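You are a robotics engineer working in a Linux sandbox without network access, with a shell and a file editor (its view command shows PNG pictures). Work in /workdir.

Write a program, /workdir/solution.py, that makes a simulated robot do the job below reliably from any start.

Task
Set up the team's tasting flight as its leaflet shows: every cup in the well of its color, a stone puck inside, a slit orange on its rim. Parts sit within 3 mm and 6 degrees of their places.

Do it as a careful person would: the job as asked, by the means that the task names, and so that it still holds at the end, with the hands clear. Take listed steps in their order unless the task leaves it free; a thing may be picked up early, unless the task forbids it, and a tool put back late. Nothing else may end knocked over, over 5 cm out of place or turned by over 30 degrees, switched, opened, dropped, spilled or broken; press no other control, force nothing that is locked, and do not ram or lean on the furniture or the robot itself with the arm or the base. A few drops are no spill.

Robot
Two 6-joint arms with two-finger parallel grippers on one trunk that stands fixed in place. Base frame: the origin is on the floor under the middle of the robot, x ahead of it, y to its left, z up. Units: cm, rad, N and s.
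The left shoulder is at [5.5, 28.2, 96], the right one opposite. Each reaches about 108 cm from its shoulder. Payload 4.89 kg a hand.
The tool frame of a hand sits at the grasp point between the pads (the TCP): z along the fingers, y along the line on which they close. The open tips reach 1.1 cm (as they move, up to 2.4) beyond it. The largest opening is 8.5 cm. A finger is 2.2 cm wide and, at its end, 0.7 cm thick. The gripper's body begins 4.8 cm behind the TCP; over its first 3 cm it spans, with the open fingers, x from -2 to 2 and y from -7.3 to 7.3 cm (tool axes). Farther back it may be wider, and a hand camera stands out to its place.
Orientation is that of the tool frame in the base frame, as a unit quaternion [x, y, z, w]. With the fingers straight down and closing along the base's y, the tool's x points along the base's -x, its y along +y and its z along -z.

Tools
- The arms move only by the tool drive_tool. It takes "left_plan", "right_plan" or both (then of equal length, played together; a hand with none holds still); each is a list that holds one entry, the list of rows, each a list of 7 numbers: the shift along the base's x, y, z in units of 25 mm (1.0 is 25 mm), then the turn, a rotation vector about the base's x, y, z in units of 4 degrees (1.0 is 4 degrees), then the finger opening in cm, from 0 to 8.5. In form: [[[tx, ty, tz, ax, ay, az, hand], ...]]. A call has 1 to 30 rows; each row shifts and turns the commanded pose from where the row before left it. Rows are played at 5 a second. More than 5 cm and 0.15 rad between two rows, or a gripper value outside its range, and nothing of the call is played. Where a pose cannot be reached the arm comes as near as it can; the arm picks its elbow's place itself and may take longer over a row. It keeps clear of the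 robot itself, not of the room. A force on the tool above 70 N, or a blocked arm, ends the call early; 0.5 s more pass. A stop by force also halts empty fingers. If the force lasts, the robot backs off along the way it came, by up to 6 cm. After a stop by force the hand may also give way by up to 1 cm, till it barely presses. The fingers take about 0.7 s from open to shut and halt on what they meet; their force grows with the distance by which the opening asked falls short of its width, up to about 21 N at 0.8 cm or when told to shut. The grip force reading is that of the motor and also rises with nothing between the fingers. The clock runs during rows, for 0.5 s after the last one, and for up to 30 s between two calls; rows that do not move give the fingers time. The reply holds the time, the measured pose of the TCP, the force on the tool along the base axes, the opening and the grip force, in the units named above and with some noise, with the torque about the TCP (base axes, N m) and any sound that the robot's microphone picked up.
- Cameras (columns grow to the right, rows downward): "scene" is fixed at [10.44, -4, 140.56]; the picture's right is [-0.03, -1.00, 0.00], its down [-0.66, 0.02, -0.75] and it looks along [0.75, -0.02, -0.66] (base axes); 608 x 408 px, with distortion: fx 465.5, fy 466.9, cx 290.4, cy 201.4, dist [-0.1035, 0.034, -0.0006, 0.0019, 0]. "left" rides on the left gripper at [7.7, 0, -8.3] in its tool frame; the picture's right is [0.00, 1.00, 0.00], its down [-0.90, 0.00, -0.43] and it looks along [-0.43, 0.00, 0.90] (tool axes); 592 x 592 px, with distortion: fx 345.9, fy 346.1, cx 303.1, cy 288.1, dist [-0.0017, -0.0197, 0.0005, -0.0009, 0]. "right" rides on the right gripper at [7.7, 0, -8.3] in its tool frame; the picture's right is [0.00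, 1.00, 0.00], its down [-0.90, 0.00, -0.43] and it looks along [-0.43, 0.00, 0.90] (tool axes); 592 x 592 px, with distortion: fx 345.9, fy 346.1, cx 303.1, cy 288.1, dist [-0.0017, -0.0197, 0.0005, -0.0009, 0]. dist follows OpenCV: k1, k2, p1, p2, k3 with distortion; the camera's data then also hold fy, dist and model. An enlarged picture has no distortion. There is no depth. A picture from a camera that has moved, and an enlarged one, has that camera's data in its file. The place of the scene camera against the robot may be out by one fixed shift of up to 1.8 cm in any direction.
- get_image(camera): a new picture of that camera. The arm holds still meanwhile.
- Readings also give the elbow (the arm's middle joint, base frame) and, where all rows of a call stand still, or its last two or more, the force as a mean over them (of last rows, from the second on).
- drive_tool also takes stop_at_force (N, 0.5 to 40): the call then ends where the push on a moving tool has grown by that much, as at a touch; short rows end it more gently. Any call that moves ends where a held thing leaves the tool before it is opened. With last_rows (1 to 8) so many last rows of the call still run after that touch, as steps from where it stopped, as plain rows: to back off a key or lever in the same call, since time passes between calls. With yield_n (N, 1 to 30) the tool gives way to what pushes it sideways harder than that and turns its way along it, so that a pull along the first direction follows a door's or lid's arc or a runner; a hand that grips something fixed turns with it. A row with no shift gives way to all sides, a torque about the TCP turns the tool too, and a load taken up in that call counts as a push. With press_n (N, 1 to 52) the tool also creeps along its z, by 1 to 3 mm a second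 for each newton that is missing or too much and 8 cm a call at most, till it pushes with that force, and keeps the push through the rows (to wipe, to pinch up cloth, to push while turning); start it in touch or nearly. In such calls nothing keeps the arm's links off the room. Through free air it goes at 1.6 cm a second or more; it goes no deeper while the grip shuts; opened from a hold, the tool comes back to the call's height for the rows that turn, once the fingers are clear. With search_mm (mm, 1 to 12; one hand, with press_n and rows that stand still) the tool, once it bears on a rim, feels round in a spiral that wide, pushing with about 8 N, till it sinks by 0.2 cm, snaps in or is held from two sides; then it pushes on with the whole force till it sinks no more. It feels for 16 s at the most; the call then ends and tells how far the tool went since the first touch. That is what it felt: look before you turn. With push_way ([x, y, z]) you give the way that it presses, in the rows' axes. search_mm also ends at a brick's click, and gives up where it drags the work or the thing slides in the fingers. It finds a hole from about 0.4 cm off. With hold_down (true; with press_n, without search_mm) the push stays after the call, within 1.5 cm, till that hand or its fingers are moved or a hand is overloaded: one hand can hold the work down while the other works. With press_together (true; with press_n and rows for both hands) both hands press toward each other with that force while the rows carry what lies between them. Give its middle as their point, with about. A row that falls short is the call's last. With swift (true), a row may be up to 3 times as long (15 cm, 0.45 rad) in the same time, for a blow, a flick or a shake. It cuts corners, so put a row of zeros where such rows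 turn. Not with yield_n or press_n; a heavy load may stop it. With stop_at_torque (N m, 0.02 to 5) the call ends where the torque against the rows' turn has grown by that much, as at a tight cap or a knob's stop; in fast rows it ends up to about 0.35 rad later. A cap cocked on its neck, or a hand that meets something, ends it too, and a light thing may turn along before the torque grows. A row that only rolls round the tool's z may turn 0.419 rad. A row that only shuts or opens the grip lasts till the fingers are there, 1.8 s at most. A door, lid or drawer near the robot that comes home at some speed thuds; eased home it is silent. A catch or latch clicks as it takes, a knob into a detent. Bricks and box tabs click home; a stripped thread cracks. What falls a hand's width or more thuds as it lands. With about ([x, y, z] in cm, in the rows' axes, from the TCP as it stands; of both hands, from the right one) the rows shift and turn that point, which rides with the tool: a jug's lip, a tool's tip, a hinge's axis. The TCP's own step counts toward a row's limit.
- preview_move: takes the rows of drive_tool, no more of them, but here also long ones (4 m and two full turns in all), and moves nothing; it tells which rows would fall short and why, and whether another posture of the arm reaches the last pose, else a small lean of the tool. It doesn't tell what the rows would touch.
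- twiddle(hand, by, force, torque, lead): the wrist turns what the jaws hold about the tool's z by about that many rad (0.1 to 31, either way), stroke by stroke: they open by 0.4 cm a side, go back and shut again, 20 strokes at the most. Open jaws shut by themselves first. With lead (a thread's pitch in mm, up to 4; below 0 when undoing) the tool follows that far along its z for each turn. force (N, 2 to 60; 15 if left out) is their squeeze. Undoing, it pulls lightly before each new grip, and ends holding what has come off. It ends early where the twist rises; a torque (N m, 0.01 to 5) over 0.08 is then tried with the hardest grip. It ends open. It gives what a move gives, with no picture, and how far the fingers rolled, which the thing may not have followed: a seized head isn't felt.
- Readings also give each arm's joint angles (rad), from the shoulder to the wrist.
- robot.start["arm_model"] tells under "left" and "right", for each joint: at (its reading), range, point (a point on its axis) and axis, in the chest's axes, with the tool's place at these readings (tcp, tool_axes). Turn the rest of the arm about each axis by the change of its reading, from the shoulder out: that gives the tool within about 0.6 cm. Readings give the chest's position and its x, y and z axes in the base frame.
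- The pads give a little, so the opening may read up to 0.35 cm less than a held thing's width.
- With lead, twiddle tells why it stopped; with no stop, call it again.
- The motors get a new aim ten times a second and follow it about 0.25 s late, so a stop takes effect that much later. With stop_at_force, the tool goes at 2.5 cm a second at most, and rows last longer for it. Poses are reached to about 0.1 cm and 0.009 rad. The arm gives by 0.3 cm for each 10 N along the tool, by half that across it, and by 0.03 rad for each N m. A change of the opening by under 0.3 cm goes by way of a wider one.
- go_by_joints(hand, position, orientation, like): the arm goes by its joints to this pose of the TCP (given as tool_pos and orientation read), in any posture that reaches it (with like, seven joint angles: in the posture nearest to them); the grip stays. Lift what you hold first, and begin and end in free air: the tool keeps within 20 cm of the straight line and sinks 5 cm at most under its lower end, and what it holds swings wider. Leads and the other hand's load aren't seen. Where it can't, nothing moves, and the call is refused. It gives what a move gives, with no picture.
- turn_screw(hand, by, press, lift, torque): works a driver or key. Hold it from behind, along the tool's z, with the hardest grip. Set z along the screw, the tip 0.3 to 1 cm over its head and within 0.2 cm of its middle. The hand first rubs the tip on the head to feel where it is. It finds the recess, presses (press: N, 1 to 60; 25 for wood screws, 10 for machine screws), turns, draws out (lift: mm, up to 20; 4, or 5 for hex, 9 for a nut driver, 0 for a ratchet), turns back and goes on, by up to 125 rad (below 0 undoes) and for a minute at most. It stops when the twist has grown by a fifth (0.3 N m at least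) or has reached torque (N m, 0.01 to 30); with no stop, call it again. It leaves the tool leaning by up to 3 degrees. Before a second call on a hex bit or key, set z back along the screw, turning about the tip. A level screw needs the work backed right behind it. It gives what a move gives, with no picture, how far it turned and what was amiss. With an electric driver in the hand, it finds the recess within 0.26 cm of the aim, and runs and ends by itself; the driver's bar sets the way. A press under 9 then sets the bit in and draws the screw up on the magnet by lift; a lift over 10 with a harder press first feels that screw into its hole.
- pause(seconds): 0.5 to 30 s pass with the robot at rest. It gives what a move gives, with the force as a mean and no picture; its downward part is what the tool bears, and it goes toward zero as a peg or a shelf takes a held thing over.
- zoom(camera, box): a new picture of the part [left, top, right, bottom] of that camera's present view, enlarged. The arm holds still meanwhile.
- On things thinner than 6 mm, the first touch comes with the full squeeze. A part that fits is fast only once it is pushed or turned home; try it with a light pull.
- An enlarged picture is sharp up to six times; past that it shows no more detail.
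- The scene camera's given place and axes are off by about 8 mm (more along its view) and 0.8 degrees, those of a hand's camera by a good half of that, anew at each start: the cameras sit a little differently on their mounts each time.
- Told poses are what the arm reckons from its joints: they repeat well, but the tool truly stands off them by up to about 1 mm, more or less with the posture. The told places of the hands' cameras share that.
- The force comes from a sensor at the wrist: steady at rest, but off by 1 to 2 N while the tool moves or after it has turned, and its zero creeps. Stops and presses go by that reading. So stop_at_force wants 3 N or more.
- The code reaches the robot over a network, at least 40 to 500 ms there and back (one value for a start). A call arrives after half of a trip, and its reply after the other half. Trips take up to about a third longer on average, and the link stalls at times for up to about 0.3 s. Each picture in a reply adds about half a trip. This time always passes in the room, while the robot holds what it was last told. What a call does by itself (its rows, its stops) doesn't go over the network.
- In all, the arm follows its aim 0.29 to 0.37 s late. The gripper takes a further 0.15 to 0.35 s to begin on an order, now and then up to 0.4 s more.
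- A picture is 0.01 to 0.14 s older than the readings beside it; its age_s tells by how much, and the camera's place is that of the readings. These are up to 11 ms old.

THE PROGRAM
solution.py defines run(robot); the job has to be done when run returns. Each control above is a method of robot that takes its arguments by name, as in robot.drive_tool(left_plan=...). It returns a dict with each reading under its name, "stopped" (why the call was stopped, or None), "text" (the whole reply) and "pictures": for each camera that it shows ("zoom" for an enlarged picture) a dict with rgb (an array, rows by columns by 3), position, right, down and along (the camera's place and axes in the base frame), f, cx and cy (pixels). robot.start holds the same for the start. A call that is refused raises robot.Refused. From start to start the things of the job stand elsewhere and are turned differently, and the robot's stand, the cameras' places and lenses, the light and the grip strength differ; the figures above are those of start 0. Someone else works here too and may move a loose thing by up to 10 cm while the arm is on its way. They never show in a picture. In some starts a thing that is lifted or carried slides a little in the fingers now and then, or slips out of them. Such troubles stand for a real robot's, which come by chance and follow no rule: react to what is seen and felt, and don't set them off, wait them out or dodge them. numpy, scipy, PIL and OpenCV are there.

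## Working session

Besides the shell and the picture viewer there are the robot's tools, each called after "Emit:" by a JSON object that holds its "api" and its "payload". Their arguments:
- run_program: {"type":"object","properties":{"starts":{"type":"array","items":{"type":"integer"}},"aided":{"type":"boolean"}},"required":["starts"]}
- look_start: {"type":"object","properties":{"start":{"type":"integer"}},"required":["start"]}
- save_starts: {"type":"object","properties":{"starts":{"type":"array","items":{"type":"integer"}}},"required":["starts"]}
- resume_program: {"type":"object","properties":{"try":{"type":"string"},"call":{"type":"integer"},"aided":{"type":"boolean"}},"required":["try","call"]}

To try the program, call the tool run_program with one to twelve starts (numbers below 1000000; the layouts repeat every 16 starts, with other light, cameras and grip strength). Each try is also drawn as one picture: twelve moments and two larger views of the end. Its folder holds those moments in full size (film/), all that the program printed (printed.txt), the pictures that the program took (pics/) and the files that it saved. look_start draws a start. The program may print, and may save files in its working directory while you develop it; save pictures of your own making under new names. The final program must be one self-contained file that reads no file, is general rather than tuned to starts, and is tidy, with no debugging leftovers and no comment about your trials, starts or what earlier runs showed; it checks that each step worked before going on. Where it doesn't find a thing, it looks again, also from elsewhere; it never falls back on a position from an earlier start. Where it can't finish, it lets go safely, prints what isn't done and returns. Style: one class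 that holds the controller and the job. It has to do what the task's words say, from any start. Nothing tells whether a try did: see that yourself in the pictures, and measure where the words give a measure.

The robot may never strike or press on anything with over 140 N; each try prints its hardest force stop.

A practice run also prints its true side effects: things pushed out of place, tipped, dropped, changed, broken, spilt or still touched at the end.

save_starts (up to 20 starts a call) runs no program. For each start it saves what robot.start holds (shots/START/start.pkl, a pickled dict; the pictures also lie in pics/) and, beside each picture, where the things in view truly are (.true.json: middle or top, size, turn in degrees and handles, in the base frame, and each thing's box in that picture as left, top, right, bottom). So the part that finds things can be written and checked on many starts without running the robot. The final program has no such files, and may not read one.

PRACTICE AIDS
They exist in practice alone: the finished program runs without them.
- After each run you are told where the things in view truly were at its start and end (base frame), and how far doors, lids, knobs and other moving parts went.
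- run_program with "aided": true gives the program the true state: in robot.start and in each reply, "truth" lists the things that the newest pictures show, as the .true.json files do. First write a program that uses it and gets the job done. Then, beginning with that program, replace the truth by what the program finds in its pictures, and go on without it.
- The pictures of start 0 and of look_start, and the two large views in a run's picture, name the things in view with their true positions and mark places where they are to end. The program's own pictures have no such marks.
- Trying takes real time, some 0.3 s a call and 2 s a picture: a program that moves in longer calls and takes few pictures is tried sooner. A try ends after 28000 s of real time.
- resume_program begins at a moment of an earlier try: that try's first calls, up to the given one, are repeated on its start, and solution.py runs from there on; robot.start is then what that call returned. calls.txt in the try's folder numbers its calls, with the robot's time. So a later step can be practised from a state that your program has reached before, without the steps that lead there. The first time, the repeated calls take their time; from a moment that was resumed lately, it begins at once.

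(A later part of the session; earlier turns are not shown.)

```bash
cd /workdir; cat dev/p1_ctrl.py
```

```text
class TastingFlight:
    """The controller of the two arms and the job."""

    def __init__(self, robot):
        self.robot = robot
        self.state = dict(robot.start)
        self.opening = {hand: OPEN for hand in HANDS}
        self.aim = {hand: self.reading(hand) for hand in HANDS}
        self.mount = {}
        self.table = TABLE
        self.board = self.rack = self.leaflet = None
        self.parts = []
        self.load = {hand: None for hand in HANDS}
        self.misses = collections.Counter()  # rounds in a row that have failed, by step
        self.tried = []  # the places where a hand has gone for an orange
        self.mishaps = []  # the places where a hand has broken its work off, the latest first
        self.links = {}
        for hand in HANDS:
            model = robot.start["arm_model"][hand]
            point, axis = np.array(model["point"]), np.array(model["axis"])
            across, camera = axis[1], robot.start["pictures"][hand]
            lengths = [np.linalg.norm(np.cross(point[k + 1] - point[k], across)) for k in (2, 3)]
            self.links[hand] = SimpleNamespace(
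                base=point[0] + robot.start["chest position"], spin=np.sign(axis[0][2]),
                shoulder=(point[1] - point[0]) @ across, offset=(point[5] - point[0]) @ across,
                upper=lengths[0], fore=lengths[1], wrist=abs((point[6] - point[5]) @ axis[5]),
                tool=abs((model["tcp"] - point[5]) @ axis[6]),
                lever=np.array([camera[key] for key in ("right", "down", "along")])
                @ (camera["position"] - np.array(robot.start[hand + "_tool_pos"])))

    # ------------------------------------------------------------------ arm model

    def pose(self, hand):
        axes = Rotation.from_quat(self.state[hand + "_orientation"]).as_matrix()
        heading = np.degrees(self.state[hand + "_joint angles"][0]) * self.links[hand].spin
        yaw = heading + wrap(bearing(axes[:, 1]) - 90 - heading)
        lean = np.degrees(np.arctan2(axes[:, 2] @ turn(2, yaw)[:, 0], -axes[2, 2]))
        return np.array([*self.state[hand + "_tool_pos"], yaw, lean])

    def posture(self, hand, poses):
        """Heading, elbow bend, wrist roll and a cover of balls for the arm at each pose."""
        link, axes = self.links[hand], tool_axes(poses)
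        wrist = poses[:, :3] - link.tool * axes[:, :, 2] - link.base
        radius = np.maximum(np.hypot(wrist[:, 0], wrist[:, 1]), abs(link.offset) + 0.01)
        heading = bearing(wrist) - np.degrees(np.arcsin(link.offset / radius))
        ahead, across = turn(2, heading)[:, :, 0], turn(2, heading)[:, :, 1]
        forward = np.cross(axes[:, :, 2], across)
        square = np.linalg.norm(forward, axis=1)
        forward /= np.maximum(square, 1e-6)[:, None]
        knuckle = wrist - link.wrist * forward - link.offset * across
        out, span = (knuckle * ahead).sum(1), np.linalg.norm(knuckle, axis=1)
        bend = np.degrees(np.arccos(np.clip(
            (span ** 2 - link.upper ** 2 - link.fore ** 2) / (2 * link.upper * link.fore), -1, 1)))
        rise = np.arctan2(knuckle[:, 2], out) + np.arccos(np.clip(
            (span ** 2 + link.upper ** 2 - link.fore ** 2) / (2 * link.upper * span), -1, 1))
        elbow = link.upper * (np.cos(rise)[:, None] * ahead + np.sin(rise)[:, None] * [0, 0, 1])
        roll = np.degrees(np.arctan2((np.cross(forward, axes[:, :, 0]) * axes[:, :, 2]).sum(1),
                                     -(forward * axes[:, :, 0]).sum(1)))
        balls = [(elbow * t + link.shoulder * across, 6.5) for t in np.linspace(0, 1, 5)]
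        balls += [(elbow + (knuckle - elbow) * t, 5.2) for t in np.linspace(0, 1, 7)]
        balls += [(knuckle + link.offset * across * t, 5.2) for t in (-0.2, 0.5, 1.0)]
        balls += [(wrist - link.wrist * forward * t, 4.8) for t in (0.5, 1.3)]
        return SimpleNamespace(
            heading=heading, bend=bend, roll=roll, ahead=ahead, span=span,
            reached=(bend > 7) & (bend < 155) & (np.abs(roll) < 168) & (out > 8) & (square > 0.45),
            centres=np.stack([centre for centre, _ in balls], 1) + link.base,
            radii=np.array([size for _, size in balls]))

    def unwound(self, hand, poses):
        """The same poses, with the yaw that the wrist can take without passing its stop."""
        poses = np.array(poses, float, ndmin=2)
        heading = self.posture(hand, poses).heading
        poses[:, 3] = heading + wrap(poses[:, 3] - heading)
        return poses

    def within_reach(self, hand, poses):
        """The same poses, drawn toward the arm's base where the elbow would be stretched."""
        link, flat = self.links[hand], np.array(poses, float, ndmin=2)
        arm = self.posture(hand, flat)
        flat[:, :3] -= arm.ahead * np.clip(arm.span - (link.upper + link.fore) * np.cos(np.radians(8)), 0, 4)[:, None]
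        return flat.reshape(np.shape(poses))

    def cover(self, hand, poses, tool_balls):
        arm = self.posture(hand, poses)
        centres = poses[:, None, :3] + tool_balls[:, :3] @ tool_axes(poses).transpose(0, 2, 1)
        return arm, np.concatenate([centres, arm.centres], 1), np.concatenate([tool_balls[:, 3], arm.radii])

    def clearance(self, hand, poses, tool_balls, obstacles, with_other=True):
        """The least room at each pose; -inf where the arm does not reach it."""
        arm, centres, radii = self.cover(hand, poses, tool_balls)
        room = np.full(len(poses), -np.inf)
        centres = centres[arm.reached]
        margin = radii + np.where(radii > 2, 0.8, 0)
        least = np.full(len(centres), np.inf)
        for shape in obstacles:
            least = np.minimum(least, (prism_distance(shape, centres) - margin).min(1, initial=np.inf))
        other = self.other(hand)
        _, others, sizes = self.cover(other, self.pose(other)[None], hand_balls(OPEN))
        large = radii > 1
        for centre, size in zip(others[0][sizes > 1], sizes[sizes > 1]) if with_other else ():
            gap = np.linalg.norm(centres[:, large] - centre, axis=2) - radii[large] - size - 3
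            least = np.minimum(least, gap.min(1, initial=np.inf))
        room[arm.reached] = least
        return room

    @staticmethod
    def other(hand):
        return HANDS[1 - HANDS.index(hand)]

    # ------------------------------------------------------------------ controller

    def call(self, control, **arguments):
        reply = getattr(self.robot, control)(**arguments)
        self.state.update(reply)
        return reply

    def reading(self, hand):
        return np.array(self.state[hand + "_tool_pos"]), Rotation.from_quat(self.state[hand + "_orientation"])

    def play(self, hand, poses, rest=0, **options):
        """Drive through the poses, one row each. Returns why it stopped early, or None.

        Rows count from the commanded pose, which the arm meets only to within a millimeter, so that pose is tracked.
        """
        poses = np.vstack([poses, np.tile(poses[-1], (rest, 1))])
        for first in range(0, len(poses), 30):
            place, axes = self.aim[hand]
            places = np.vstack([place, poses[first:first + 30, :3]])
            axes = Rotation.concatenate([axes, Rotation.from_matrix(tool_axes(poses[first:first + 30]))])
            turns = (axes[1:] * axes[:-1].inv()).as_rotvec(degrees=True)
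            rows = np.column_stack([np.diff(places, axis=0) / 2.5, turns / 4, np.full(len(turns), self.opening[hand])])
            stopped = self.call("drive_tool", **{hand + "_plan": [rows.round(6).tolist()]}, **options)["stopped"]
            place, measured = self.reading(hand)
            last, end = len(rows), places[-1]
            if stopped:
                last = 1 + np.linalg.norm(places[1:] + places[:-1] - 2 * place, axis=1).argmin()
                way = places[last] - places[last - 1]
                end = places[last] + way * (way @ (place - places[last])) / max(way @ way, 1e-6)
            off, askew = place - end, (measured * axes[last].inv()).as_rotvec(degrees=True)
            trust = 0.0 if options else 0.2
            self.aim[hand] = (end + off * np.where(np.abs(off) > 0.18, 1, trust), Rotation.from_rotvec(
                askew * np.where(np.abs(askew) > 0.7, 1, trust), degrees=True) * axes[last])
            if stopped:
                return stopped
        return None

    def stand(self, hand, rows, **options):
        return self.call("drive_tool", **{hand + "_plan": [[[0.0] * 6 + [float(self.opening[hand])]] * rows]}, **options)

    def set_fingers(self, hand, opening):
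        rows = 8 if opening < self.opening[hand] else 3
        self.opening[hand] = opening
        self.stand(hand, rows)

    def leg(self, hand, start, goal, step, swing=False):
        """Poses from start to goal: on a straight line, or in a swing about the arm's base."""
        count = int(np.ceil(max(np.linalg.norm(goal[:3] - start[:3]) * (1.3 if swing else 1) / step,
                                np.linalg.norm(goal[3:] - start[3:]) / min(7.5, 2.4 * step), 1)))
        share = np.linspace(0, 1, count + 1)[1:, None]
        poses = start + share * (goal - start)
        if swing:
            base = self.links[hand].base[:2]
            ends = [complex(*(pose[:2] - base)) for pose in (start, goal)]
            flat = (abs(ends[0]) + share * (abs(ends[1]) - abs(ends[0]))) * np.exp(
                1j * (np.angle(ends[0]) + share * np.angle(ends[1] / ends[0])))
            poses[:, :2] = base + np.hstack([flat.real, flat.imag])
        return poses

    def route(self, hand, goal, tool_balls, obstacles, step):
        """The lowest clear way to the goal, or None."""
        start, goal = self.pose(hand), self.unwound(hand, goal)[0]
        wanted = min(1.2, self.clearance(hand, np.array([start, goal]), tool_balls, obstacles).min() - 0.1)
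        base = self.links[hand].base
        lowest = min(start[2], goal[2])
        for height, inward, swing in itertools.chain(
                itertools.product(lowest + np.array([0, 2, 4, 6, 9, 13, 18]), [0], (False, True)),
                itertools.product(lowest + np.array([4, 9, 18, 28]), (6, 15, 30), (False, True))):
            corners = [start]
            for end in (start, goal):
                corner = end.copy()
                corner[2] = max(end[2], height)
                out = end[:2] - base[:2]
                corner[:2] -= out / np.linalg.norm(out) * np.clip(np.linalg.norm(out) - 55, 0, inward)
                corners.append(corner)
            corners.append(goal)
            legs = [(a, b, swing and k == 1) for k, (a, b) in enumerate(zip(corners, corners[1:]))
                    if k == 1 or np.abs(a - b).max() > 0.01]
            probes = np.vstack([self.leg(hand, a, b, 1.2, curved) for a, b, curved in legs])
            room = self.clearance(hand, probes, tool_balls, obstacles).min()
            if np.isfinite(room) and room >= wanted:
                return np.vstack([self.leg(hand, a, b, step, curved) for a, b, curved in legs])
        return None

    def travel(self, hand, goal):
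        load = self.load[hand]
        balls = hand_balls(width_of(load.part.kind) if load else self.opening[hand])
        if load:
            balls = np.vstack([balls, held_balls(load.part.kind, load.grip)])
        poses = self.route(hand, goal, balls, self.obstacles(), 3.5 if load else 4.5)
        if poses is None:
            raise Trouble(f"no clear way for the {hand} hand")
        stopped = self.play(hand, poses, rest=1)
        if stopped or np.linalg.norm(self.pose(hand)[:3] - poses[-1, :3]) > 1:
            raise Trouble(f"the {hand} hand did not arrive ({stopped})")

    def glide(self, hand, corners, **options):
        """Go on straight lines through corners (pose, step per row). Returns why it stopped early, or None."""
        start, legs = self.pose(hand), []
        for pose, step in corners:
            pose = self.unwound(hand, pose)[0]
            legs.append(self.leg(hand, start, pose, step))
            start = pose
        return self.play(hand, np.vstack(legs), rest=1, **options)

    def lower(self, hand, goal, slow=0.0, beyond=0.0, force=4.0):
        """Come down on the goal and up to `beyond` past it till a touch, gently from `slow` cm above it.

        Returns how far above the goal the hand ended.
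        """
        for _ in range(2):
            height = self.pose(hand)[2] - goal[2]
            stages = [(STRAIGHT, 0.5), (slow, 0.5), (-beyond, 0.1)]
            corners = [(goal + UP * height, 0.1)] * bool(height <= STRAIGHT)
            corners += [(goal + UP * level, step) for level, step in stages if level < height]
            if not self.glide(hand, corners, stop_at_force=force) or self.pose(hand)[2] - goal[2] < STRAIGHT:
                break
        return self.pose(hand)[2] - goal[2]

    def lift(self, hand, goal):
        """Go straight up, and then on to the goal."""
        start = self.pose(hand)
        corner = start + UP * np.clip(goal[2] - start[2], 0, STRAIGHT)
        return self.glide(hand, [(corner, 0.8), (goal, 1.8)])

    def park(self, hand):
        base = self.links[hand].base
        side = np.sign(base[1])
        goal = np.array([base[0] + 40, base[1] + 6 * side, self.table + 38, 25 * side, 0])
        if np.linalg.norm(self.pose(hand)[:3] - goal[:3]) > 2:
            self.travel(hand, goal)

    # ------------------------------------------------------------------ the room

    def on_board(self, x, y=0.0, z=0.0):
        """Base-frame points from coordinates in the board's frame, z above the table."""
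        local = np.stack(np.broadcast_arrays(x, y, z), -1)
        return local @ turn(2, self.board[2]).T + [self.board[0], self.board[1], self.table]

    def fixtures(self):
        """The obstacles that are no work: table, robot's stand and leaflet."""
        shapes = [prism([0, 0, self.table - 50], [500, 500, 50]), prism([6, 0, 75], [14, 60, 5]),
                  prism([0, 0, 110], [0, 0, 50], rounding=5)]
        if self.board is None:
            return shapes + [prism([100, 0, self.table], [80, 200, 22])]
        x, y, skew, half = (0, 19, 0, 32) if self.leaflet is None else (*self.leaflet, 21.5)
        axes = turn(2, self.board[2] + skew) @ turn(0, -LEAFLET_LEAN)
        return shapes + [prism(self.on_board(x, y) + axes @ [0, 5, 14.5], [half, 5, 15], axes=axes)]

    def ceiling(self):
        """The height over which nothing of the kit stands, wherever it is."""
        tops = [part.pose[2] + KINDS[part.kind].shape[3] for part in self.parts]
        return max([self.table + WELL_FLOOR + CUP_HEIGHT] + tops)

    def obstacles(self):
        """What a traveling hand keeps clear of."""
        return self.fixtures() + [prism([100, 0, self.ceiling() - 50], [80, 200, 50])]

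    # ------------------------------------------------------------------ seeing

    def view(self, camera, picture):
        axes = np.column_stack([picture["right"], picture["down"], picture["along"]])
        view = SimpleNamespace(
            camera=camera, rgb=np.ascontiguousarray(picture["rgb"]), fields={},
            told_position=np.array(picture["position"]), told_axes=axes,
            focal=np.array([picture["f"], picture.get("fy", picture["f"])]),
            centre=np.array([picture["cx"], picture["cy"]]), dist=picture.get("dist", np.zeros(5)),
            clear=np.ones(picture["rgb"].shape[:2], np.float32))
        if camera in HANDS:
            view.told_position = self.state[camera + "_tool_pos"] + axes @ self.links[camera].lever
        self.remount(view, self.mount.get(camera, np.zeros(6)))
        if camera in HANDS:
            self.hide_hand(view)
        return view

    def hide_hand(self, view):
        """Mark the pixels that the hand's own fingers and body cover."""
        pose, opening = self.pose(view.camera), self.state[view.camera + "_finger_gap"]
        tip, half = tip_reach(opening), opening / 2
        margin = 0.1 if view.camera in self.mount else 0.6
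        parts = [((-1.1, 1.1), (half, half + 0.8), (tip - 3.8, tip)),
                 ((-0.8, 0.8), (half + 0.5, half + 1.5), (tip - 5, tip - 1.5)),
                 ((-1.6, 1.6), (half + 0.4, half + 3.2), (-7, tip - 3.6)),
                 ((-2, 2), (0, 7.3), (-7.5, -4.8)), ((-3.2, 3.2), (0, 2.2), (-7.5, -5.4))]
        for part, side in itertools.product(parts, (-1, 1)):
            corners = np.array(list(itertools.product(*[(low - margin, high + margin) for low, high in part])))
            hide(view, pose[:3] + corners * [1, side, 1] @ tool_axes(pose).T)

    @staticmethod
    def remount(view, error):
        """Correct the view's place and axes by the camera's mounting error (shift, turn)."""
        view.position = view.told_position + view.told_axes @ error[:3]
        view.axes = view.told_axes @ Rotation.from_rotvec(error[3:], degrees=True).as_matrix()
        return view

    def look(self, camera):
        return self.view(camera, self.call("get_image", camera=camera)["pictures"][camera])

    def viewpoint(self, hand, target, distance, yaw, lean):
        """A clear pose near the one asked from which the hand's camera sees the target."""
        options = np.array(list(itertools.product(
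            (0, -20, 20, -40, 40, -70, 70), (0, 10, -10, 20, 30, 45), (0, 6, 12, 20))), float)
        poses = np.zeros((len(options), 5))
        poses[:, 3:] = options[:, :2] + [yaw, lean]
        sight = turn(1, 7.0) @ CAMERA_AXIS
        offsets = CAMERA + (distance + options[:, 2:]) * sight
        poses[:, :3] = target - np.einsum("nij,nj->ni", tool_axes(poses), offsets)
        usable = self.clearance(hand, poses, hand_balls(OPEN), self.obstacles()) > 2
        usable &= self.posture(hand, poses).bend > 18
        if not usable.any():
            return None
        return poses[np.argmin(np.where(usable, np.abs(options) @ [0.4, 1, 1.5], np.inf))]

    def spot_board(self, view):
        """Find the row of five colored wells anywhere in the view: (score, [x, y, yaw])."""
        cell = 0.5
        xs, ys = np.arange(15, 125, cell), np.arange(-100, 100, cell)
        pixels = project(view, np.stack(np.broadcast_arrays(xs, ys[:, None], self.table + 1.2), -1))
        spots = []
        for tint in tints(view):
            flat = sample(tint, pixels)
            spots.append(np.sqrt(np.clip(ring_mean(flat, 0, 1.8, cell) - ring_mean(flat, 3.2, 4, cell), 0, 1)))
        best = (0.0, None)
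        for yaw in np.arange(-180, 180, 2.0):
            step = turn(2, yaw)[:2, 0] * WELL_PITCH / cell
            total = sum(cv2.warpAffine(spot, np.column_stack([np.eye(2), (2 - k) * step]), spot.shape[::-1])
                        for k, spot in enumerate(spots))
            row, column = np.unravel_index(total.argmax(), total.shape)
            if total[row, column] > best[0]:
                best = (total[row, column], np.array([xs[column], ys[row], yaw]))
        return best
```

```bash
cd /workdir; cat dev/p2_see.py
```

```text
    def calibrate(self, views):
        """Fit the mounting error of one camera, and the board's pose, to the wells in its views."""
        camera = views[0].camera
        steps = (np.arange(5) - 2) * WELL_PITCH
        by_hand = camera in HANDS
        score, board = max((self.spot_board(view) for view in views[:2]), key=lambda found: found[0])
        if score < 2.7:
            raise Trouble(f"the {camera} camera does not see the board")
        doubt = [0.6] * 6 + [99] * 3 if by_hand else [1.5] * 6 + [0.01] * 3
        guess = np.concatenate([np.zeros(6), board if by_hand else self.board])

        def wells(pose, z):
            return np.array([*pose[:2], self.table + z]) + steps[:, None] * turn(2, pose[2])[:, 0]

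        def misfit(x):
            places = wells(x[6:], 1.2)
            errors = [(project(self.remount(view, x[:6]), places[k]) - pixel) / view.focal[0]
                      * np.linalg.norm(view.position - places[k]) / 0.05 for view, k, pixel in sightings]
            return np.concatenate(errors + [(x - guess) / doubt])

        solution = np.concatenate([np.zeros(6), board])
        for span in (1.6, 0.4):
            sightings = []
            for view, (k, well) in itertools.product(views, enumerate(wells(solution[6:], 0))):
                pose, share, seen = fit_outline([self.remount(view, solution[:6])], well_outline,
                                                [*well, 0, 0], [span, span, 0, 0, 0])
                if seen > 0.85 and share > 0.6:
                    sightings.append((view, k, project(view, pose[:3] + [0, 0, 1.2])))
            if len(sightings) < 2 * len(views):
                raise Trouble(f"the {camera} camera sees too few wells")
            solution = least_squares(misfit, solution, loss="soft_l1", f_scale=1.5).x
        self.mount[camera], self.board = solution[:6], solution[6:]
        for view in views:
            self.remount(view, solution[:6])

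    def from_above(self, views, pictures, z):
        """The mean of one picture per view on the map of the table, and where any view saw the map."""
        points = self.on_board(MAP_X, MAP_Y[:, None], z)
        total = weight = 0
        for view, picture in zip(views, pictures):
            pixels = project(view, points)
            seen = (sample(view.clear, pixels) > 0.99) * np.float32(1 if view.camera in HANDS else 0.3)
            total, weight = total + seen * sample(picture, pixels), weight + seen
        return total / np.maximum(weight, 1e-6), weight > 0

    def map_point(self, row, column):
        return self.on_board(MAP_X[column], MAP_Y[row])

    def confirm(self, views, outline, pose, spans):
        """Fit the outline in those views that show most of it: (pose, share of it on edges)."""
        pose = np.array(pose, float)
        showing = [view for view in views if outline_shares([view], outline, pose)[1] > 0.6]
        showing.sort(key=lambda view: np.linalg.norm(view.position - pose[:3]))
        showing = [view for view in showing if view.camera in HANDS][:3] or showing[:1]
        if not showing:
            return pose, 0.0
        return fit_outline(showing, outline, pose, spans)[:2]

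    def find_board(self, views):
        """Refine the board's pose on its wells and on the cups in them. Returns the wells that are not plainly empty."""
        places, filled, spans = {}, [], [1.6, 1.6, 0, 0, 0]
        for well in range(5):
            seat = self.place_of("cup", well)
            empty = self.confirm(views, well_outline, seat - UP * WELL_FLOOR, spans)
            cup = self.confirm(views, cup_outline, seat, spans)
            pose, share = max(empty, cup, key=lambda found: found[1])
            self.log("well", well, float(empty[1]), float(cup[1]))
            if share > 0.6:
                places[(well - 2) * WELL_PITCH] = pose[:2]
            filled += [well] * bool(empty[1] < max(cup[1] + 0.2, 0.6))
        if len(places) < 3:
            raise Trouble("too few wells are seen")

        def misfit(board):
            return np.concatenate([board[:2] + x * turn(2, board[2])[:2, 0] - place for x, place in places.items()])

        self.board = least_squares(misfit, self.board, loss="soft_l1", f_scale=0.05).x
        return filled

    @staticmethod
    def find_puck_in(view, cup):
        """How a puck is in the cup ("flat", "edgewise", "askew" or None), and its pose."""
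        middle = cup.pose + UP * CUP_FLOOR
        inside = np.vstack([circle(0.45 * k, 1.0, 8 * k) for k in range(1, 5)])[:, :3]
        if sample(stoniness(view), project(view, middle[:3] + inside)[None]).mean() < 0.18:
            return None, middle
        flat, flat_share, _ = fit_outline([view], puck_outline, middle, [0.95, 0.95, 0, 0, 0])
        if flat_share > 0.75:
            return "flat", flat
        pose, share, _ = max((fit_outline([view], edgewise_outline, [*middle[:3], yaw, 0], [1, 1, 0, 12, 0])
                              for yaw in range(0, 180, 20)), key=lambda found: found[1])
        if flat_share > max(share - 0.08, 0.6):
            return "flat", flat
        return ("edgewise", pose) if share > 0.65 else ("askew", middle)

    @staticmethod
    def color_votes(views, pose):
        """How strongly the views show each color on the foot of a cup with this pose; one for the strongest."""
        rings = np.vstack([circle(1.0, CUP_FLOOR), circle(2.0, CUP_FLOOR), circle(2.0, 0.7)])[:, :3]
        votes = np.full(len(HUES), 1e-3)
        for view in views:
            pixels = project(view, pose[:3] + rings @ upright(pose).T)[None]
            weights = sample(view.clear, pixels) * (1 - sample(stoniness(view), pixels))
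            votes += [(sample(tint, pixels) * weights).mean() for tint in tints(view)]
        return votes / votes.max()

    def find_cups(self, views, colors):
        """The cups of these colors that stand on the table.

        Light shifts all hues alike, so the colors are shared out among the cups and not read one by one.
        """
        answer = np.zeros(ON_BOARD.shape)
        for color in colors:
            flat, _ = self.from_above(views, [tints(view)[color] for view in views], CUP_FLOOR)
            answer = np.maximum(answer, ring_mean(flat, 0, 2.4, MAP_CELL) - 0.5 * ring_mean(flat, 3.4, 4.4, MAP_CELL))
        poses, scores = [], np.zeros((0, len(colors)))
        for row, column, value in peaks(answer * ~ON_BOARD, len(colors) + 7, 4 / MAP_CELL):
            if value < 0.08:
                break
            pose, share = self.confirm(views, cup_outline, [*self.map_point(row, column), 0, 0], [2, 2, 0, 0, 0])
            self.log('cup', round(float(value), 2), round(float(share), 2))
            if share > 0.6 and all(np.linalg.norm(pose - other) > 4 for other in poses):
                poses, scores = poses + [pose], np.vstack([scores, share * self.color_votes(views, pose)[colors]])
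        self.log('colors', scores.round(2).tolist())
        return [new_part("cup", poses[i], color=colors[j])
                for i, j in zip(*linear_sum_assignment(-scores)) if scores[i, j] > 0.25]

    def find_pucks(self, views):
        """The poses of the pucks that lie on the table."""
        flat, seen = self.from_above(views, [warmth(view) for view in views], PUCK_HEIGHT)
        wood = np.median(flat[seen & ~ON_BOARD & (np.abs(MAP_Y) < 15)[:, None]])
        grey = np.clip((wood - flat) / 0.25, 0, 1) * seen
        answer = ring_mean(grey, 0, 1.3, MAP_CELL) - ring_mean(grey, 2.2, 3.0, MAP_CELL)
        answer[ON_BOARD] = 0
        found = [(*self.confirm(views, puck_outline, [*self.map_point(row, column), 0, 0], [1, 1, 0, 0, 0]), value)
                 for row, column, value in peaks(answer, 10, 2.5 / MAP_CELL) if value > 0.3]
        found = [one for one in found if not any(
            part.kind == "cup" and np.linalg.norm(part.pose[:2] - one[0][:2]) < 3.5 for part in self.parts)]
        self.log('pucks', [(round(float(x[1]), 2), round(float(x[2]), 2)) for x in found])
        found.sort(key=lambda one: -one[1] - one[2])
        return [pose for pose, share, _ in found if share > 0.7]

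    def find_rack(self, views):
        """The pose of the rack, by the oranges that stand out on its pale top, or None."""
        flat, seen = self.from_above(views, [warmth(view) for view in views], RACK_TOP + 0.5)
        free = seen & ~ON_BOARD
        contrast = np.clip(flat - np.median(flat[free & (np.abs(MAP_Y) < 15)[:, None]]), -0.2, 0.2) * free

        def stamp(x, y):
            beyond = np.maximum(np.abs(x) - 3.5, np.abs(y) - 11.5)
            from_slot = np.abs(wrap(y, RACK_PITCH))
            slots = (from_slot < 0.7) & (np.abs(x) < 2.4) & (np.abs(y) < 10)
            return 2.5 * slots - (beyond < 0) * (from_slot > 1.3) + 0.35 * (beyond > 0.4) * (beyond < 2)

        guesses = [[*self.map_point(row, column), self.board[2] + angle, 0]
                   for _, row, column, angle in best_stamps(contrast, stamp, 15, MAP_CELL, range(0, 180, 3), 4)]
        guesses += [] if self.rack is None else [self.rack]
        pose, share = max((self.confirm(views, rack_outline, guess, [1.5, 1.5, 0, 6, 0]) for guess in guesses),
                          key=lambda found: found[1])
        self.log('rack', float(share))
        return pose if share > 0.75 else None

    def slots(self):
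        """The poses of oranges in the rack's slots."""
        return [carried(self.rack, np.array([0, k * RACK_PITCH, RACK_FLOOR, 0, 0]))
                for k in range(-2, 3) if self.rack is not None]

    def tries(self, pose):
        return sum(np.linalg.norm(pose[:3] - place) < 1.2 for place in self.tried)

    def find_fallen(self, step, views, spot):
        """What may be parts of this step around the spot, standing or lying on anything: a list of (score, part)."""
        for view, part in itertools.product(views, self.parts):
            if part.kind == step:
                hide(view, hull(part.kind, part.pose, 0.2))
        guesses, found = [], []
        for shift, (name, kind) in itertools.product(itertools.product(range(-8, 9, 4), repeat=2), KINDS.items()):
            tile = np.array([*(spot[:2] + shift), 0, 0, 0])
            ring = tile[:3] + circle(3.5, self.table + 2, 12)[:, :3]
            showing = [view for view in views if sample(view.clear, project(view, ring)[None]).mean() > 0.6]
            if kind.step == step and len(showing) > 1:
                guesses.append((*scan_outline(showing, kind.dropped, tile + resting_poses(name), 2.0), name, showing))
        for score, guess, name, showing in sorted(guesses, key=lambda one: -one[0])[:8]:
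            level = fit_outline(showing, KINDS[name].dropped, guess, [0.4, 0.4, 0, 5, 0])
            tilted = fit_outline(showing, KINDS[name].dropped, guess, [0.4, 0.4, 0.4, 5, 20])
            pose, share, _ = level if level[1] > tilted[1] - 0.04 else tilted
            votes = self.color_votes(showing, pose)
            votes[[part.color for part in self.parts if part.kind == "cup"]] = 0
            if name != "cup" or votes.max() > 0.35:
                found.append(((score + share) / 2, new_part(name, pose, color=votes.argmax() if name == "cup" else None)))
        for slot in self.slots():
            if step == "orange" and self.tries(slot) and views and np.linalg.norm(slot[:2] - spot[:2]) < 12:
                pose, share, _ = fit_outline(views, slumped_outline, slot + [0, 0, 0, 90, 0], [0.25, 0.3, 0, 0, 18])
                found.append((share + 0.1 * (abs(pose[4]) < 19), new_part("orange", slot)))
        known = [shape_of(part) for part in self.parts if part.kind in ("cup", "puck")]
        return [(score - 0.03 * self.tries(part.pose), part) for score, part in found
                if all(prism_distance(shape, middle_of(part)) > 0 for shape in known)]

    def find_leaflet(self, views):
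        """The leaflet's lower edge in the board's frame as (x, y, skew), or None."""
        flat, seen = self.from_above(views, [warmth(view) for view in views], 0)
        wood = np.median(flat[seen & ~ON_BOARD & (np.abs(MAP_Y) < 15)[:, None]])
        paper = (np.clip((wood - flat) / 0.15, 0, 1) - 0.5) * seen * (MAP_Y > 8)[:, None]

        def stamp(x, y):
            return (np.abs(y) < 2) * np.where(np.abs(x) < 21, np.sign(y), -0.5 * (np.abs(x) < 25))

        value, row, column, angle = best_stamps(paper, stamp, 26, MAP_CELL, range(-30, 31, 2), 1)[0]
        self.log('leaflet', value)
        return (MAP_X[column], MAP_Y[row], angle) if value > 0.3 else None

    def log(self, *a):
        pass
```

```bash
cd /workdir; sed -n 1,300p dev/p3_job.py
```

```text
    # ------------------------------------------------------------------ surveying

    def tour(self, hand, stations):
        """The views of one hand's camera from stations (target, distance, yaw, lean)."""
        self.park(self.other(hand))
        self.opening[hand] = OPEN
        views = []
        for station in stations:
            pose = self.viewpoint(hand, *station)
            if pose is not None:
                self.travel(hand, pose)
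                views.append(self.look(hand))
        return views

    def heading(self, hand, point):
        return bearing(point - self.links[hand].base)

    def nearer_hand(self, point):
        return min(HANDS, key=lambda hand: np.linalg.norm(point[:2] - self.links[hand].base[:2]))

    def survey(self):
        """Look the whole work place over, calibrate the cameras, and list all parts."""
        for hand in HANDS:
            self.park(hand)
        views = [self.look("scene")]
        score, board = self.spot_board(views[0])
        self.log("spot", float(score))
        if score < 2.7:
            score, board = max((self.spot_board(self.look(hand)) for hand in HANDS), key=lambda found: found[0])
        if score > 2.7 or self.board is None:
            self.board = board
        for hand in HANDS:
            stations = [(self.on_board(x, 4), 42, self.board[2] + 90, -10) for x in (-15, 15)]
            if hand not in self.mount:
                heading = self.heading(hand, self.on_board(0))
                stations += [(self.on_board(0), 26, heading + roll, lean) for roll, lean in ((80, 0), (0, 15), (-80, 0))]
            found = self.tour(hand, stations)
            if hand not in self.mount:
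                self.calibrate(found)
            views += found
        if "scene" not in self.mount:
            self.calibrate(views[:1])
        settled = [part for well in self.find_board(views) for part in self.inspect(well)]
        self.take_stock(views, settled)
        if self.lacking("cup") or self.lacking("puck") or self.rack is None:
            for hand, side in zip(HANDS, (-1, 1)):
                spots = [self.on_board(side * x, y) for x, y in ((0, -8), (28, -8), (28, 16), (0, 16))]
                views += self.tour(hand, [(spot, 36, self.heading(hand, spot), -15) for spot in spots])
            self.take_stock(views, settled)
        for step in STEPS:
            if self.lacking(step) and self.misses[step] < PATIENCE:
                self.search_fallen(step, self.lacking(step))

    def lacking(self, kind):
        return max(5 - sum(part.kind == kind for part in self.parts), 0)

    def search_fallen(self, step, count):
        """Look from close by for fallen parts: first where something went wrong, then all over the work place."""
        spots = [self.on_board(x, y) for x, y in itertools.product((27, 9, -9, -27), (-12, 6))]
        spots.sort(key=lambda spot: min((np.linalg.norm(spot - place) for place in self.mishaps), default=0))
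        found = []
        for spot in self.mishaps[:2] + spots:
            hand = self.nearer_hand(spot)
            stations = [(spot + [0, 0, 2], 24, self.heading(hand, spot) + roll, 12) for roll in (-110, 0, 110)]
            ranked = sorted(found + self.find_fallen(step, self.tour(hand, stations), spot), key=lambda one: -one[0])
            found = [(score, part) for k, (score, part) in enumerate(ranked) if score > 0.63 and all(
                np.linalg.norm(middle_of(part) - middle_of(better)) > 1.0 for _, better in ranked[:k])][:count]
            self.log("fallen", spot, [(round(float(score), 2), part.kind, part.pose) for score, part in ranked[:5]])
            if len(found) == count and found[-1][0] > 0.7:
                break
        for _, part in found:
            part.fallen = True
            self.parts.append(part)

    def close_up(self, well):
        """A view straight down into a well."""
        seat = self.place_of("cup", well)
        hand = self.nearer_hand(seat)
        views = self.tour(hand, [(seat[:3], 21, self.heading(hand, seat[:3]), -18)])
        if not views:
            raise Trouble("a cup cannot be looked into")
        return views[0]

    def inspect(self, well):
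        """Look into this well. Returns the parts there."""
        seat, view = self.place_of("cup", well), self.close_up(well)
        pose, share, _ = fit_outline([view], rim_outline, seat, [1, 1, 0, 0, 0])
        if share < 0.55:
            return []
        votes = self.color_votes([view], pose)
        if votes[well] < 0.35:
            return [new_part("cup", pose, color=int(votes.argmax()))]
        cup = new_part("cup", pose, well if np.linalg.norm(pose - seat) < 0.42 else None, well)
        parts, place = [cup], self.place_on(cup, "orange")
        pose, share, _ = fit_outline([view], orange_outline, place, [0.6, 0.6, 0, 14, 0])
        self.log("inspect", well, cup.pose - seat, pose - place, float(share))
        if share > 0.7:
            right = np.linalg.norm(pose[:2] - place[:2]) < 0.22 and abs(pose[3] - place[3]) < 4.5
            parts.append(new_part("orange", pose, well if right else None))
            hide(view, hull("orange", pose, 0.12))
        lies, pose = self.find_puck_in(view, cup)
        self.log("puck lies", lies, pose - cup.pose)
        if lies:
            parts.append(new_part("puck", pose, well))
            parts[-1].centred = lies == "flat" and np.linalg.norm(pose[:2] - cup.pose[:2]) < 0.2
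        return parts

    def take_stock(self, views, settled):
        """List the parts that the views show beside those in the wells."""
        self.parts = list(settled)
        self.leaflet = self.find_leaflet(views) or self.leaflet
        self.rack = self.find_rack(views)
        self.parts += self.find_cups(views, [color for color in range(5) if all(one.color != color for one in settled)])
        self.parts += [new_part("puck", pose) for pose in self.find_pucks(views)]
        self.parts += [new_part("orange", slot) for slot in self.slots() if not self.tries(slot)][:self.lacking("orange")]

    # ------------------------------------------------------------------ planning

    def placed(self, kind, well):
        return next((part for part in self.parts if part.kind == kind and part.well == well), None)

    def place_on(self, cup, kind):
        """The pose in which a puck or an orange is let go over this cup."""
        rim = cup.pose[:3] + [0, 0, CUP_HEIGHT]
        if kind == "puck":
            return np.array([*rim[:2], rim[2] + 0.2 - TIP_HEIGHT, 0, 0])
        yaw = self.board[2] + ORANGE_BEARING
        return np.array([*(rim + turn(2, yaw) @ [RIM_MIDDLE, 0, -SLIT_DEPTH]), yaw, 0])

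    def place_of(self, kind, well):
        if kind == "cup":
            return np.array([*self.on_board((well - 2) * WELL_PITCH, 0, WELL_FLOOR), 0, 0])
        return self.place_on(self.placed("cup", well), kind)

    def hover(self, hand, kind, poses, grip):
        """The poses of the hand that would hold the part at carrying height over these poses."""
        poses = np.array(poses, float)
        poses[..., 2] = self.ceiling() + KINDS[kind].slide
        return self.within_reach(hand, holding(poses, grip))

    def lookout(self, hand, kind, poses, grip):
        """The poses of the hand at carrying height from which its camera sees these poses past a held part."""
        hands = self.hover(hand, kind, poses, grip)
        axes, angle = tool_axes(hands), KINDS[kind].sight + 0.2 * np.maximum(-hands[..., 4], 0)
        eye, ray = hands[..., :3] + axes @ CAMERA, (axes @ turn(1, -angle))[..., 2]
        target = poses[..., :3] + [0, 0, 1]
        hands[..., :3] += target - eye - ray * (target - eye)[..., 2:] / ray[..., 2:]
        return self.within_reach(hand, hands)

    def furniture(self):
        """The shapes of the board and the rack."""
        rack = [] if self.rack is None else [prism(self.rack[:3], [3.5, 11.5, RACK_TOP], self.rack[3])]
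        return board_shapes(self.on_board, self.board[2]) + rack

    def effort(self, hand, part, poses, grip, opening):
        """How awkward it is for the hand to have the part at each of these poses (inf where it cannot be done),
        and the roll of its wrist there."""
        low, high = holding(poses, grip), self.hover(hand, part.kind, poses, grip)
        corner = low + UP * np.minimum(high[:, 2:3] - low[:, 2:3], STRAIGHT)
        way = np.vstack([low, (low + corner) / 2, corner, (corner + high) / 2, high,
                         self.lookout(hand, part.kind, poses, grip)])
        apart = [(np.linalg.norm(one.pose[:2] - poses[0, :2]), shape_of(one)) for one in self.parts if one is not part]
        supports = self.fixtures()[:1] + [shape for distance, shape in apart if distance < 2.7 and opening]
        others = self.fixtures()[1:] + [shape for distance, shape in apart if 2.7 <= distance < 25]
        (others if part.kind in ("cup", "puck") else supports).extend(self.furniture())
        room = self.clearance(hand, way, hand_balls(opening), others, False).reshape(6, -1).min(0)
        fingers = np.vstack([hand_balls(min(width_of(part.kind), opening)), hand_balls(opening)])
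        rests = self.clearance(hand, low, fingers, supports, False) < 0
        arm = self.posture(hand, way)
        bend = arm.bend.reshape(6, -1).min(0)
        cost = 3 * np.clip(1.6 - room, 0, 2) ** 2 + 0.05 * np.maximum(32 - bend, 0) + 0.02 * np.abs(low[:, 4])
        return np.where((room < 0.25) | rests, np.inf, cost), arm.roll[:len(poses)]

    def plan(self, part, goal):
        """The least awkward way to take the part and to put it at the goal, or None."""
        kind, plans = KINDS[part.kind], []
        starts, goals = alike_poses(part.kind, part.pose), alike_poses(part.kind, goal)
        for lean, hand in itertools.product(kind.leans, HANDS):
            if plans and min(plan.cost for plan in plans) < 0.04 * abs(lean):
                break
            grip = planned_grip(part.kind, lean)
            taking, roll = self.effort(hand, part, starts, grip, kind.wide)
            if not np.isfinite(taking).any():
                continue
            putting, end_roll = self.effort(hand, part, goals, grip, kind.loose)
            costs = (taking[:, None] + putting + 0.002 * np.abs(roll[:, None] - end_roll)
                     + 0.001 * (np.abs(roll[:, None]) + np.abs(end_roll)))
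            first, last = np.unravel_index(costs.argmin(), costs.shape)
            if np.isfinite(costs[first, last]):
                plans.append(SimpleNamespace(part=part, hand=hand, grip=grip, cost=costs[first, last], well=None,
                                             start=starts[first], goal=goals[last]))
        return min(plans, key=lambda plan: plan.cost, default=None)

    def free_spots(self, part):
        """Poses on the table beside the board where the part would rest free."""
        shapes = [shape_of(one) for one in self.parts if one is not part] + self.fixtures()[1:] + self.furniture()
        lean = np.copysign(90, part.pose[4])
        z, yaw, lean = (ORANGE_THICK / 2, lean, lean) if part.kind == "slice" else (0, ORANGE_BEARING, 0)
        points = [self.on_board(x, y, z) for x, y in itertools.product(range(-24, 25, 6), (-10, 10, 14))]
        return [np.array([*point, self.board[2] + yaw, lean]) for point in points
                if min(prism_distance(shape, point + [0, 0, 0.5]) for shape in shapes) > 5]

    def relay(self, part, goal):
        """A plan that brings the part to a spot from which it can be put at the goal, or None."""
        plans = []
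        for spot in self.free_spots(part):
            first, stands = self.plan(part, spot), part.pose
            part.pose = spot
            second = first and self.plan(part, goal)
            part.pose = stands
            if second:
                first.cost += second.cost
                plans.append(first)
        return min(plans, key=lambda plan: plan.cost, default=None)

    def righting(self):
        """A plan that stands a fallen orange on the table, or lays it where the hand has the room for that; or None."""
        for part in [part for part in self.parts if part.kind == "slice" or part.kind == "orange" and part.fallen]:
            if part.kind == "orange" and abs(part.pose[4]) < 8:
                part.kind, part.pose = "slice", np.array([*part.pose[:3], part.pose[3] + 90, 0])
            elif part.kind == "orange":
                continue
            spots = sorted(self.free_spots(part), key=lambda spot: np.linalg.norm(spot[:2] - self.on_board(6, -20)[:2]))
            z = self.table + (RIGHTED_HEIGHT if part.pose[4] else 0.1)
            goals = [np.array([*spot[:2], z, self.board[2] + yaw, 0]) for spot in spots[:5] for yaw in (135, 90, 45)]
            plans = [plan for plan in (self.plan(part, goal) for goal in goals) if plan]
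            plan = min(plans, key=lambda plan: plan.cost, default=None) or (goals and self.relay(part, goals[1]))
            if plan:
                return plan
        return None

    def choose(self, kind, wells):
        """Share the loose parts out among the wells. Returns the plan to begin with, or None.

        Fallen parts go first, then easy ones, but a cup that needs a leaning hand goes before the board fills up.
        """
        parts = [part for part in self.parts if part.kind == kind and part.well is None]
        plans, costs = {}, np.full((len(parts), len(wells)), 1000.0)
        for (i, part), (j, well) in itertools.product(enumerate(parts), enumerate(wells)):
            if kind != "cup" or part.color == well:
                plans[i, j] = self.plan(part, self.place_of(kind, well))
                costs[i, j] = plans[i, j].cost if plans[i, j] else 100
        urgency = {pair: 0.12 * abs(plan.grip[4]) * (kind == "cup") + 20 * plan.part.fallen
                   for pair, plan in plans.items() if plan}
        for i, j in sorted(zip(*linear_sum_assignment(costs)), key=lambda pair: costs[pair] - urgency.get(pair, 0)):
            if 6 < costs[i, j] < 1000:
                relay = self.relay(parts[i], self.place_of(kind, wells[j]))
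                if relay and relay.cost + 2 < costs[i, j]:
                    return relay
            if plans.get((i, j)):
                plans[i, j].well = wells[j]
                return plans[i, j]
        return self.righting() if kind == "orange" else None

    # ------------------------------------------------------------------ handling

    @staticmethod
    def sight(view, outline, pose, spans, what):
        """The pose of a thing that should be within the spans of this one."""
        found, share, seen = fit_outline([view], outline, pose, spans)
        if share < 0.6 or seen < 0.25 or np.linalg.norm(found[:2] - pose[:2]) > 1.4 * max(spans[:2]):
            raise Trouble(f"the {what} is not where it should be")
        return found

    def holds(self, plan):
        gap, force = (self.state[plan.hand + name] for name in ("_finger_gap", "_grasp_force"))
        return -0.45 < gap - width_of(plan.part.kind) < 0.3 and force > 2

    def check_hold(self, plan):
        if not self.holds(plan):
            raise Trouble(f"the {plan.part.kind} is not between the fingers")

    def take(self, plan):
        hand, part, kind = plan.hand, plan.part, KINDS[plan.part.kind]
        racked = part.kind == "orange" and abs(plan.start[2] - self.table - RACK_FLOOR) < 0.1
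        outline = racked_outline if racked else kind.outline
        self.park(self.other(hand))
        self.opening[hand], part.pose = kind.wide, plan.start
        self.travel(hand, self.lookout(hand, part.kind, part.pose, plan.grip))
        self.tried += [part.pose[:3]] * (not kind.shape[2])
        if not part.fallen:
            part.pose = self.sight(self.look(hand), outline, part.pose, [1, 1, 0, 8 * (not kind.shape[2]), 0], part.kind)
        above = self.hover(hand, part.kind, part.pose, plan.grip)
        self.glide(hand, [(above, 2.5)])
        if self.lower(hand, holding(part.pose, plan.grip)) > 0.25:
            raise Trouble(f"the hand met something over the {part.kind}")
        if not part.fallen:
            self.sight(self.look(hand), outline, part.pose, [0.3, 0.3, 0, 0, 0], part.kind)
        self.load[hand], part.fallen = plan, False
        self.set_fingers(hand, kind.tight)
        self.check_hold(plan)
        plan.grip = grip_of(self.pose(hand), part.pose) * [1, 0, 1, 0, 1]
        if self.lift(hand, above):
            raise Trouble(f"the {part.kind} did not come up")

    def follow_slide(self, plan, view):
        """Measure how far a held cup has slid in the fingers."""
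        pose = self.pose(plan.hand)
        expected = carried(pose, plan.grip)
```

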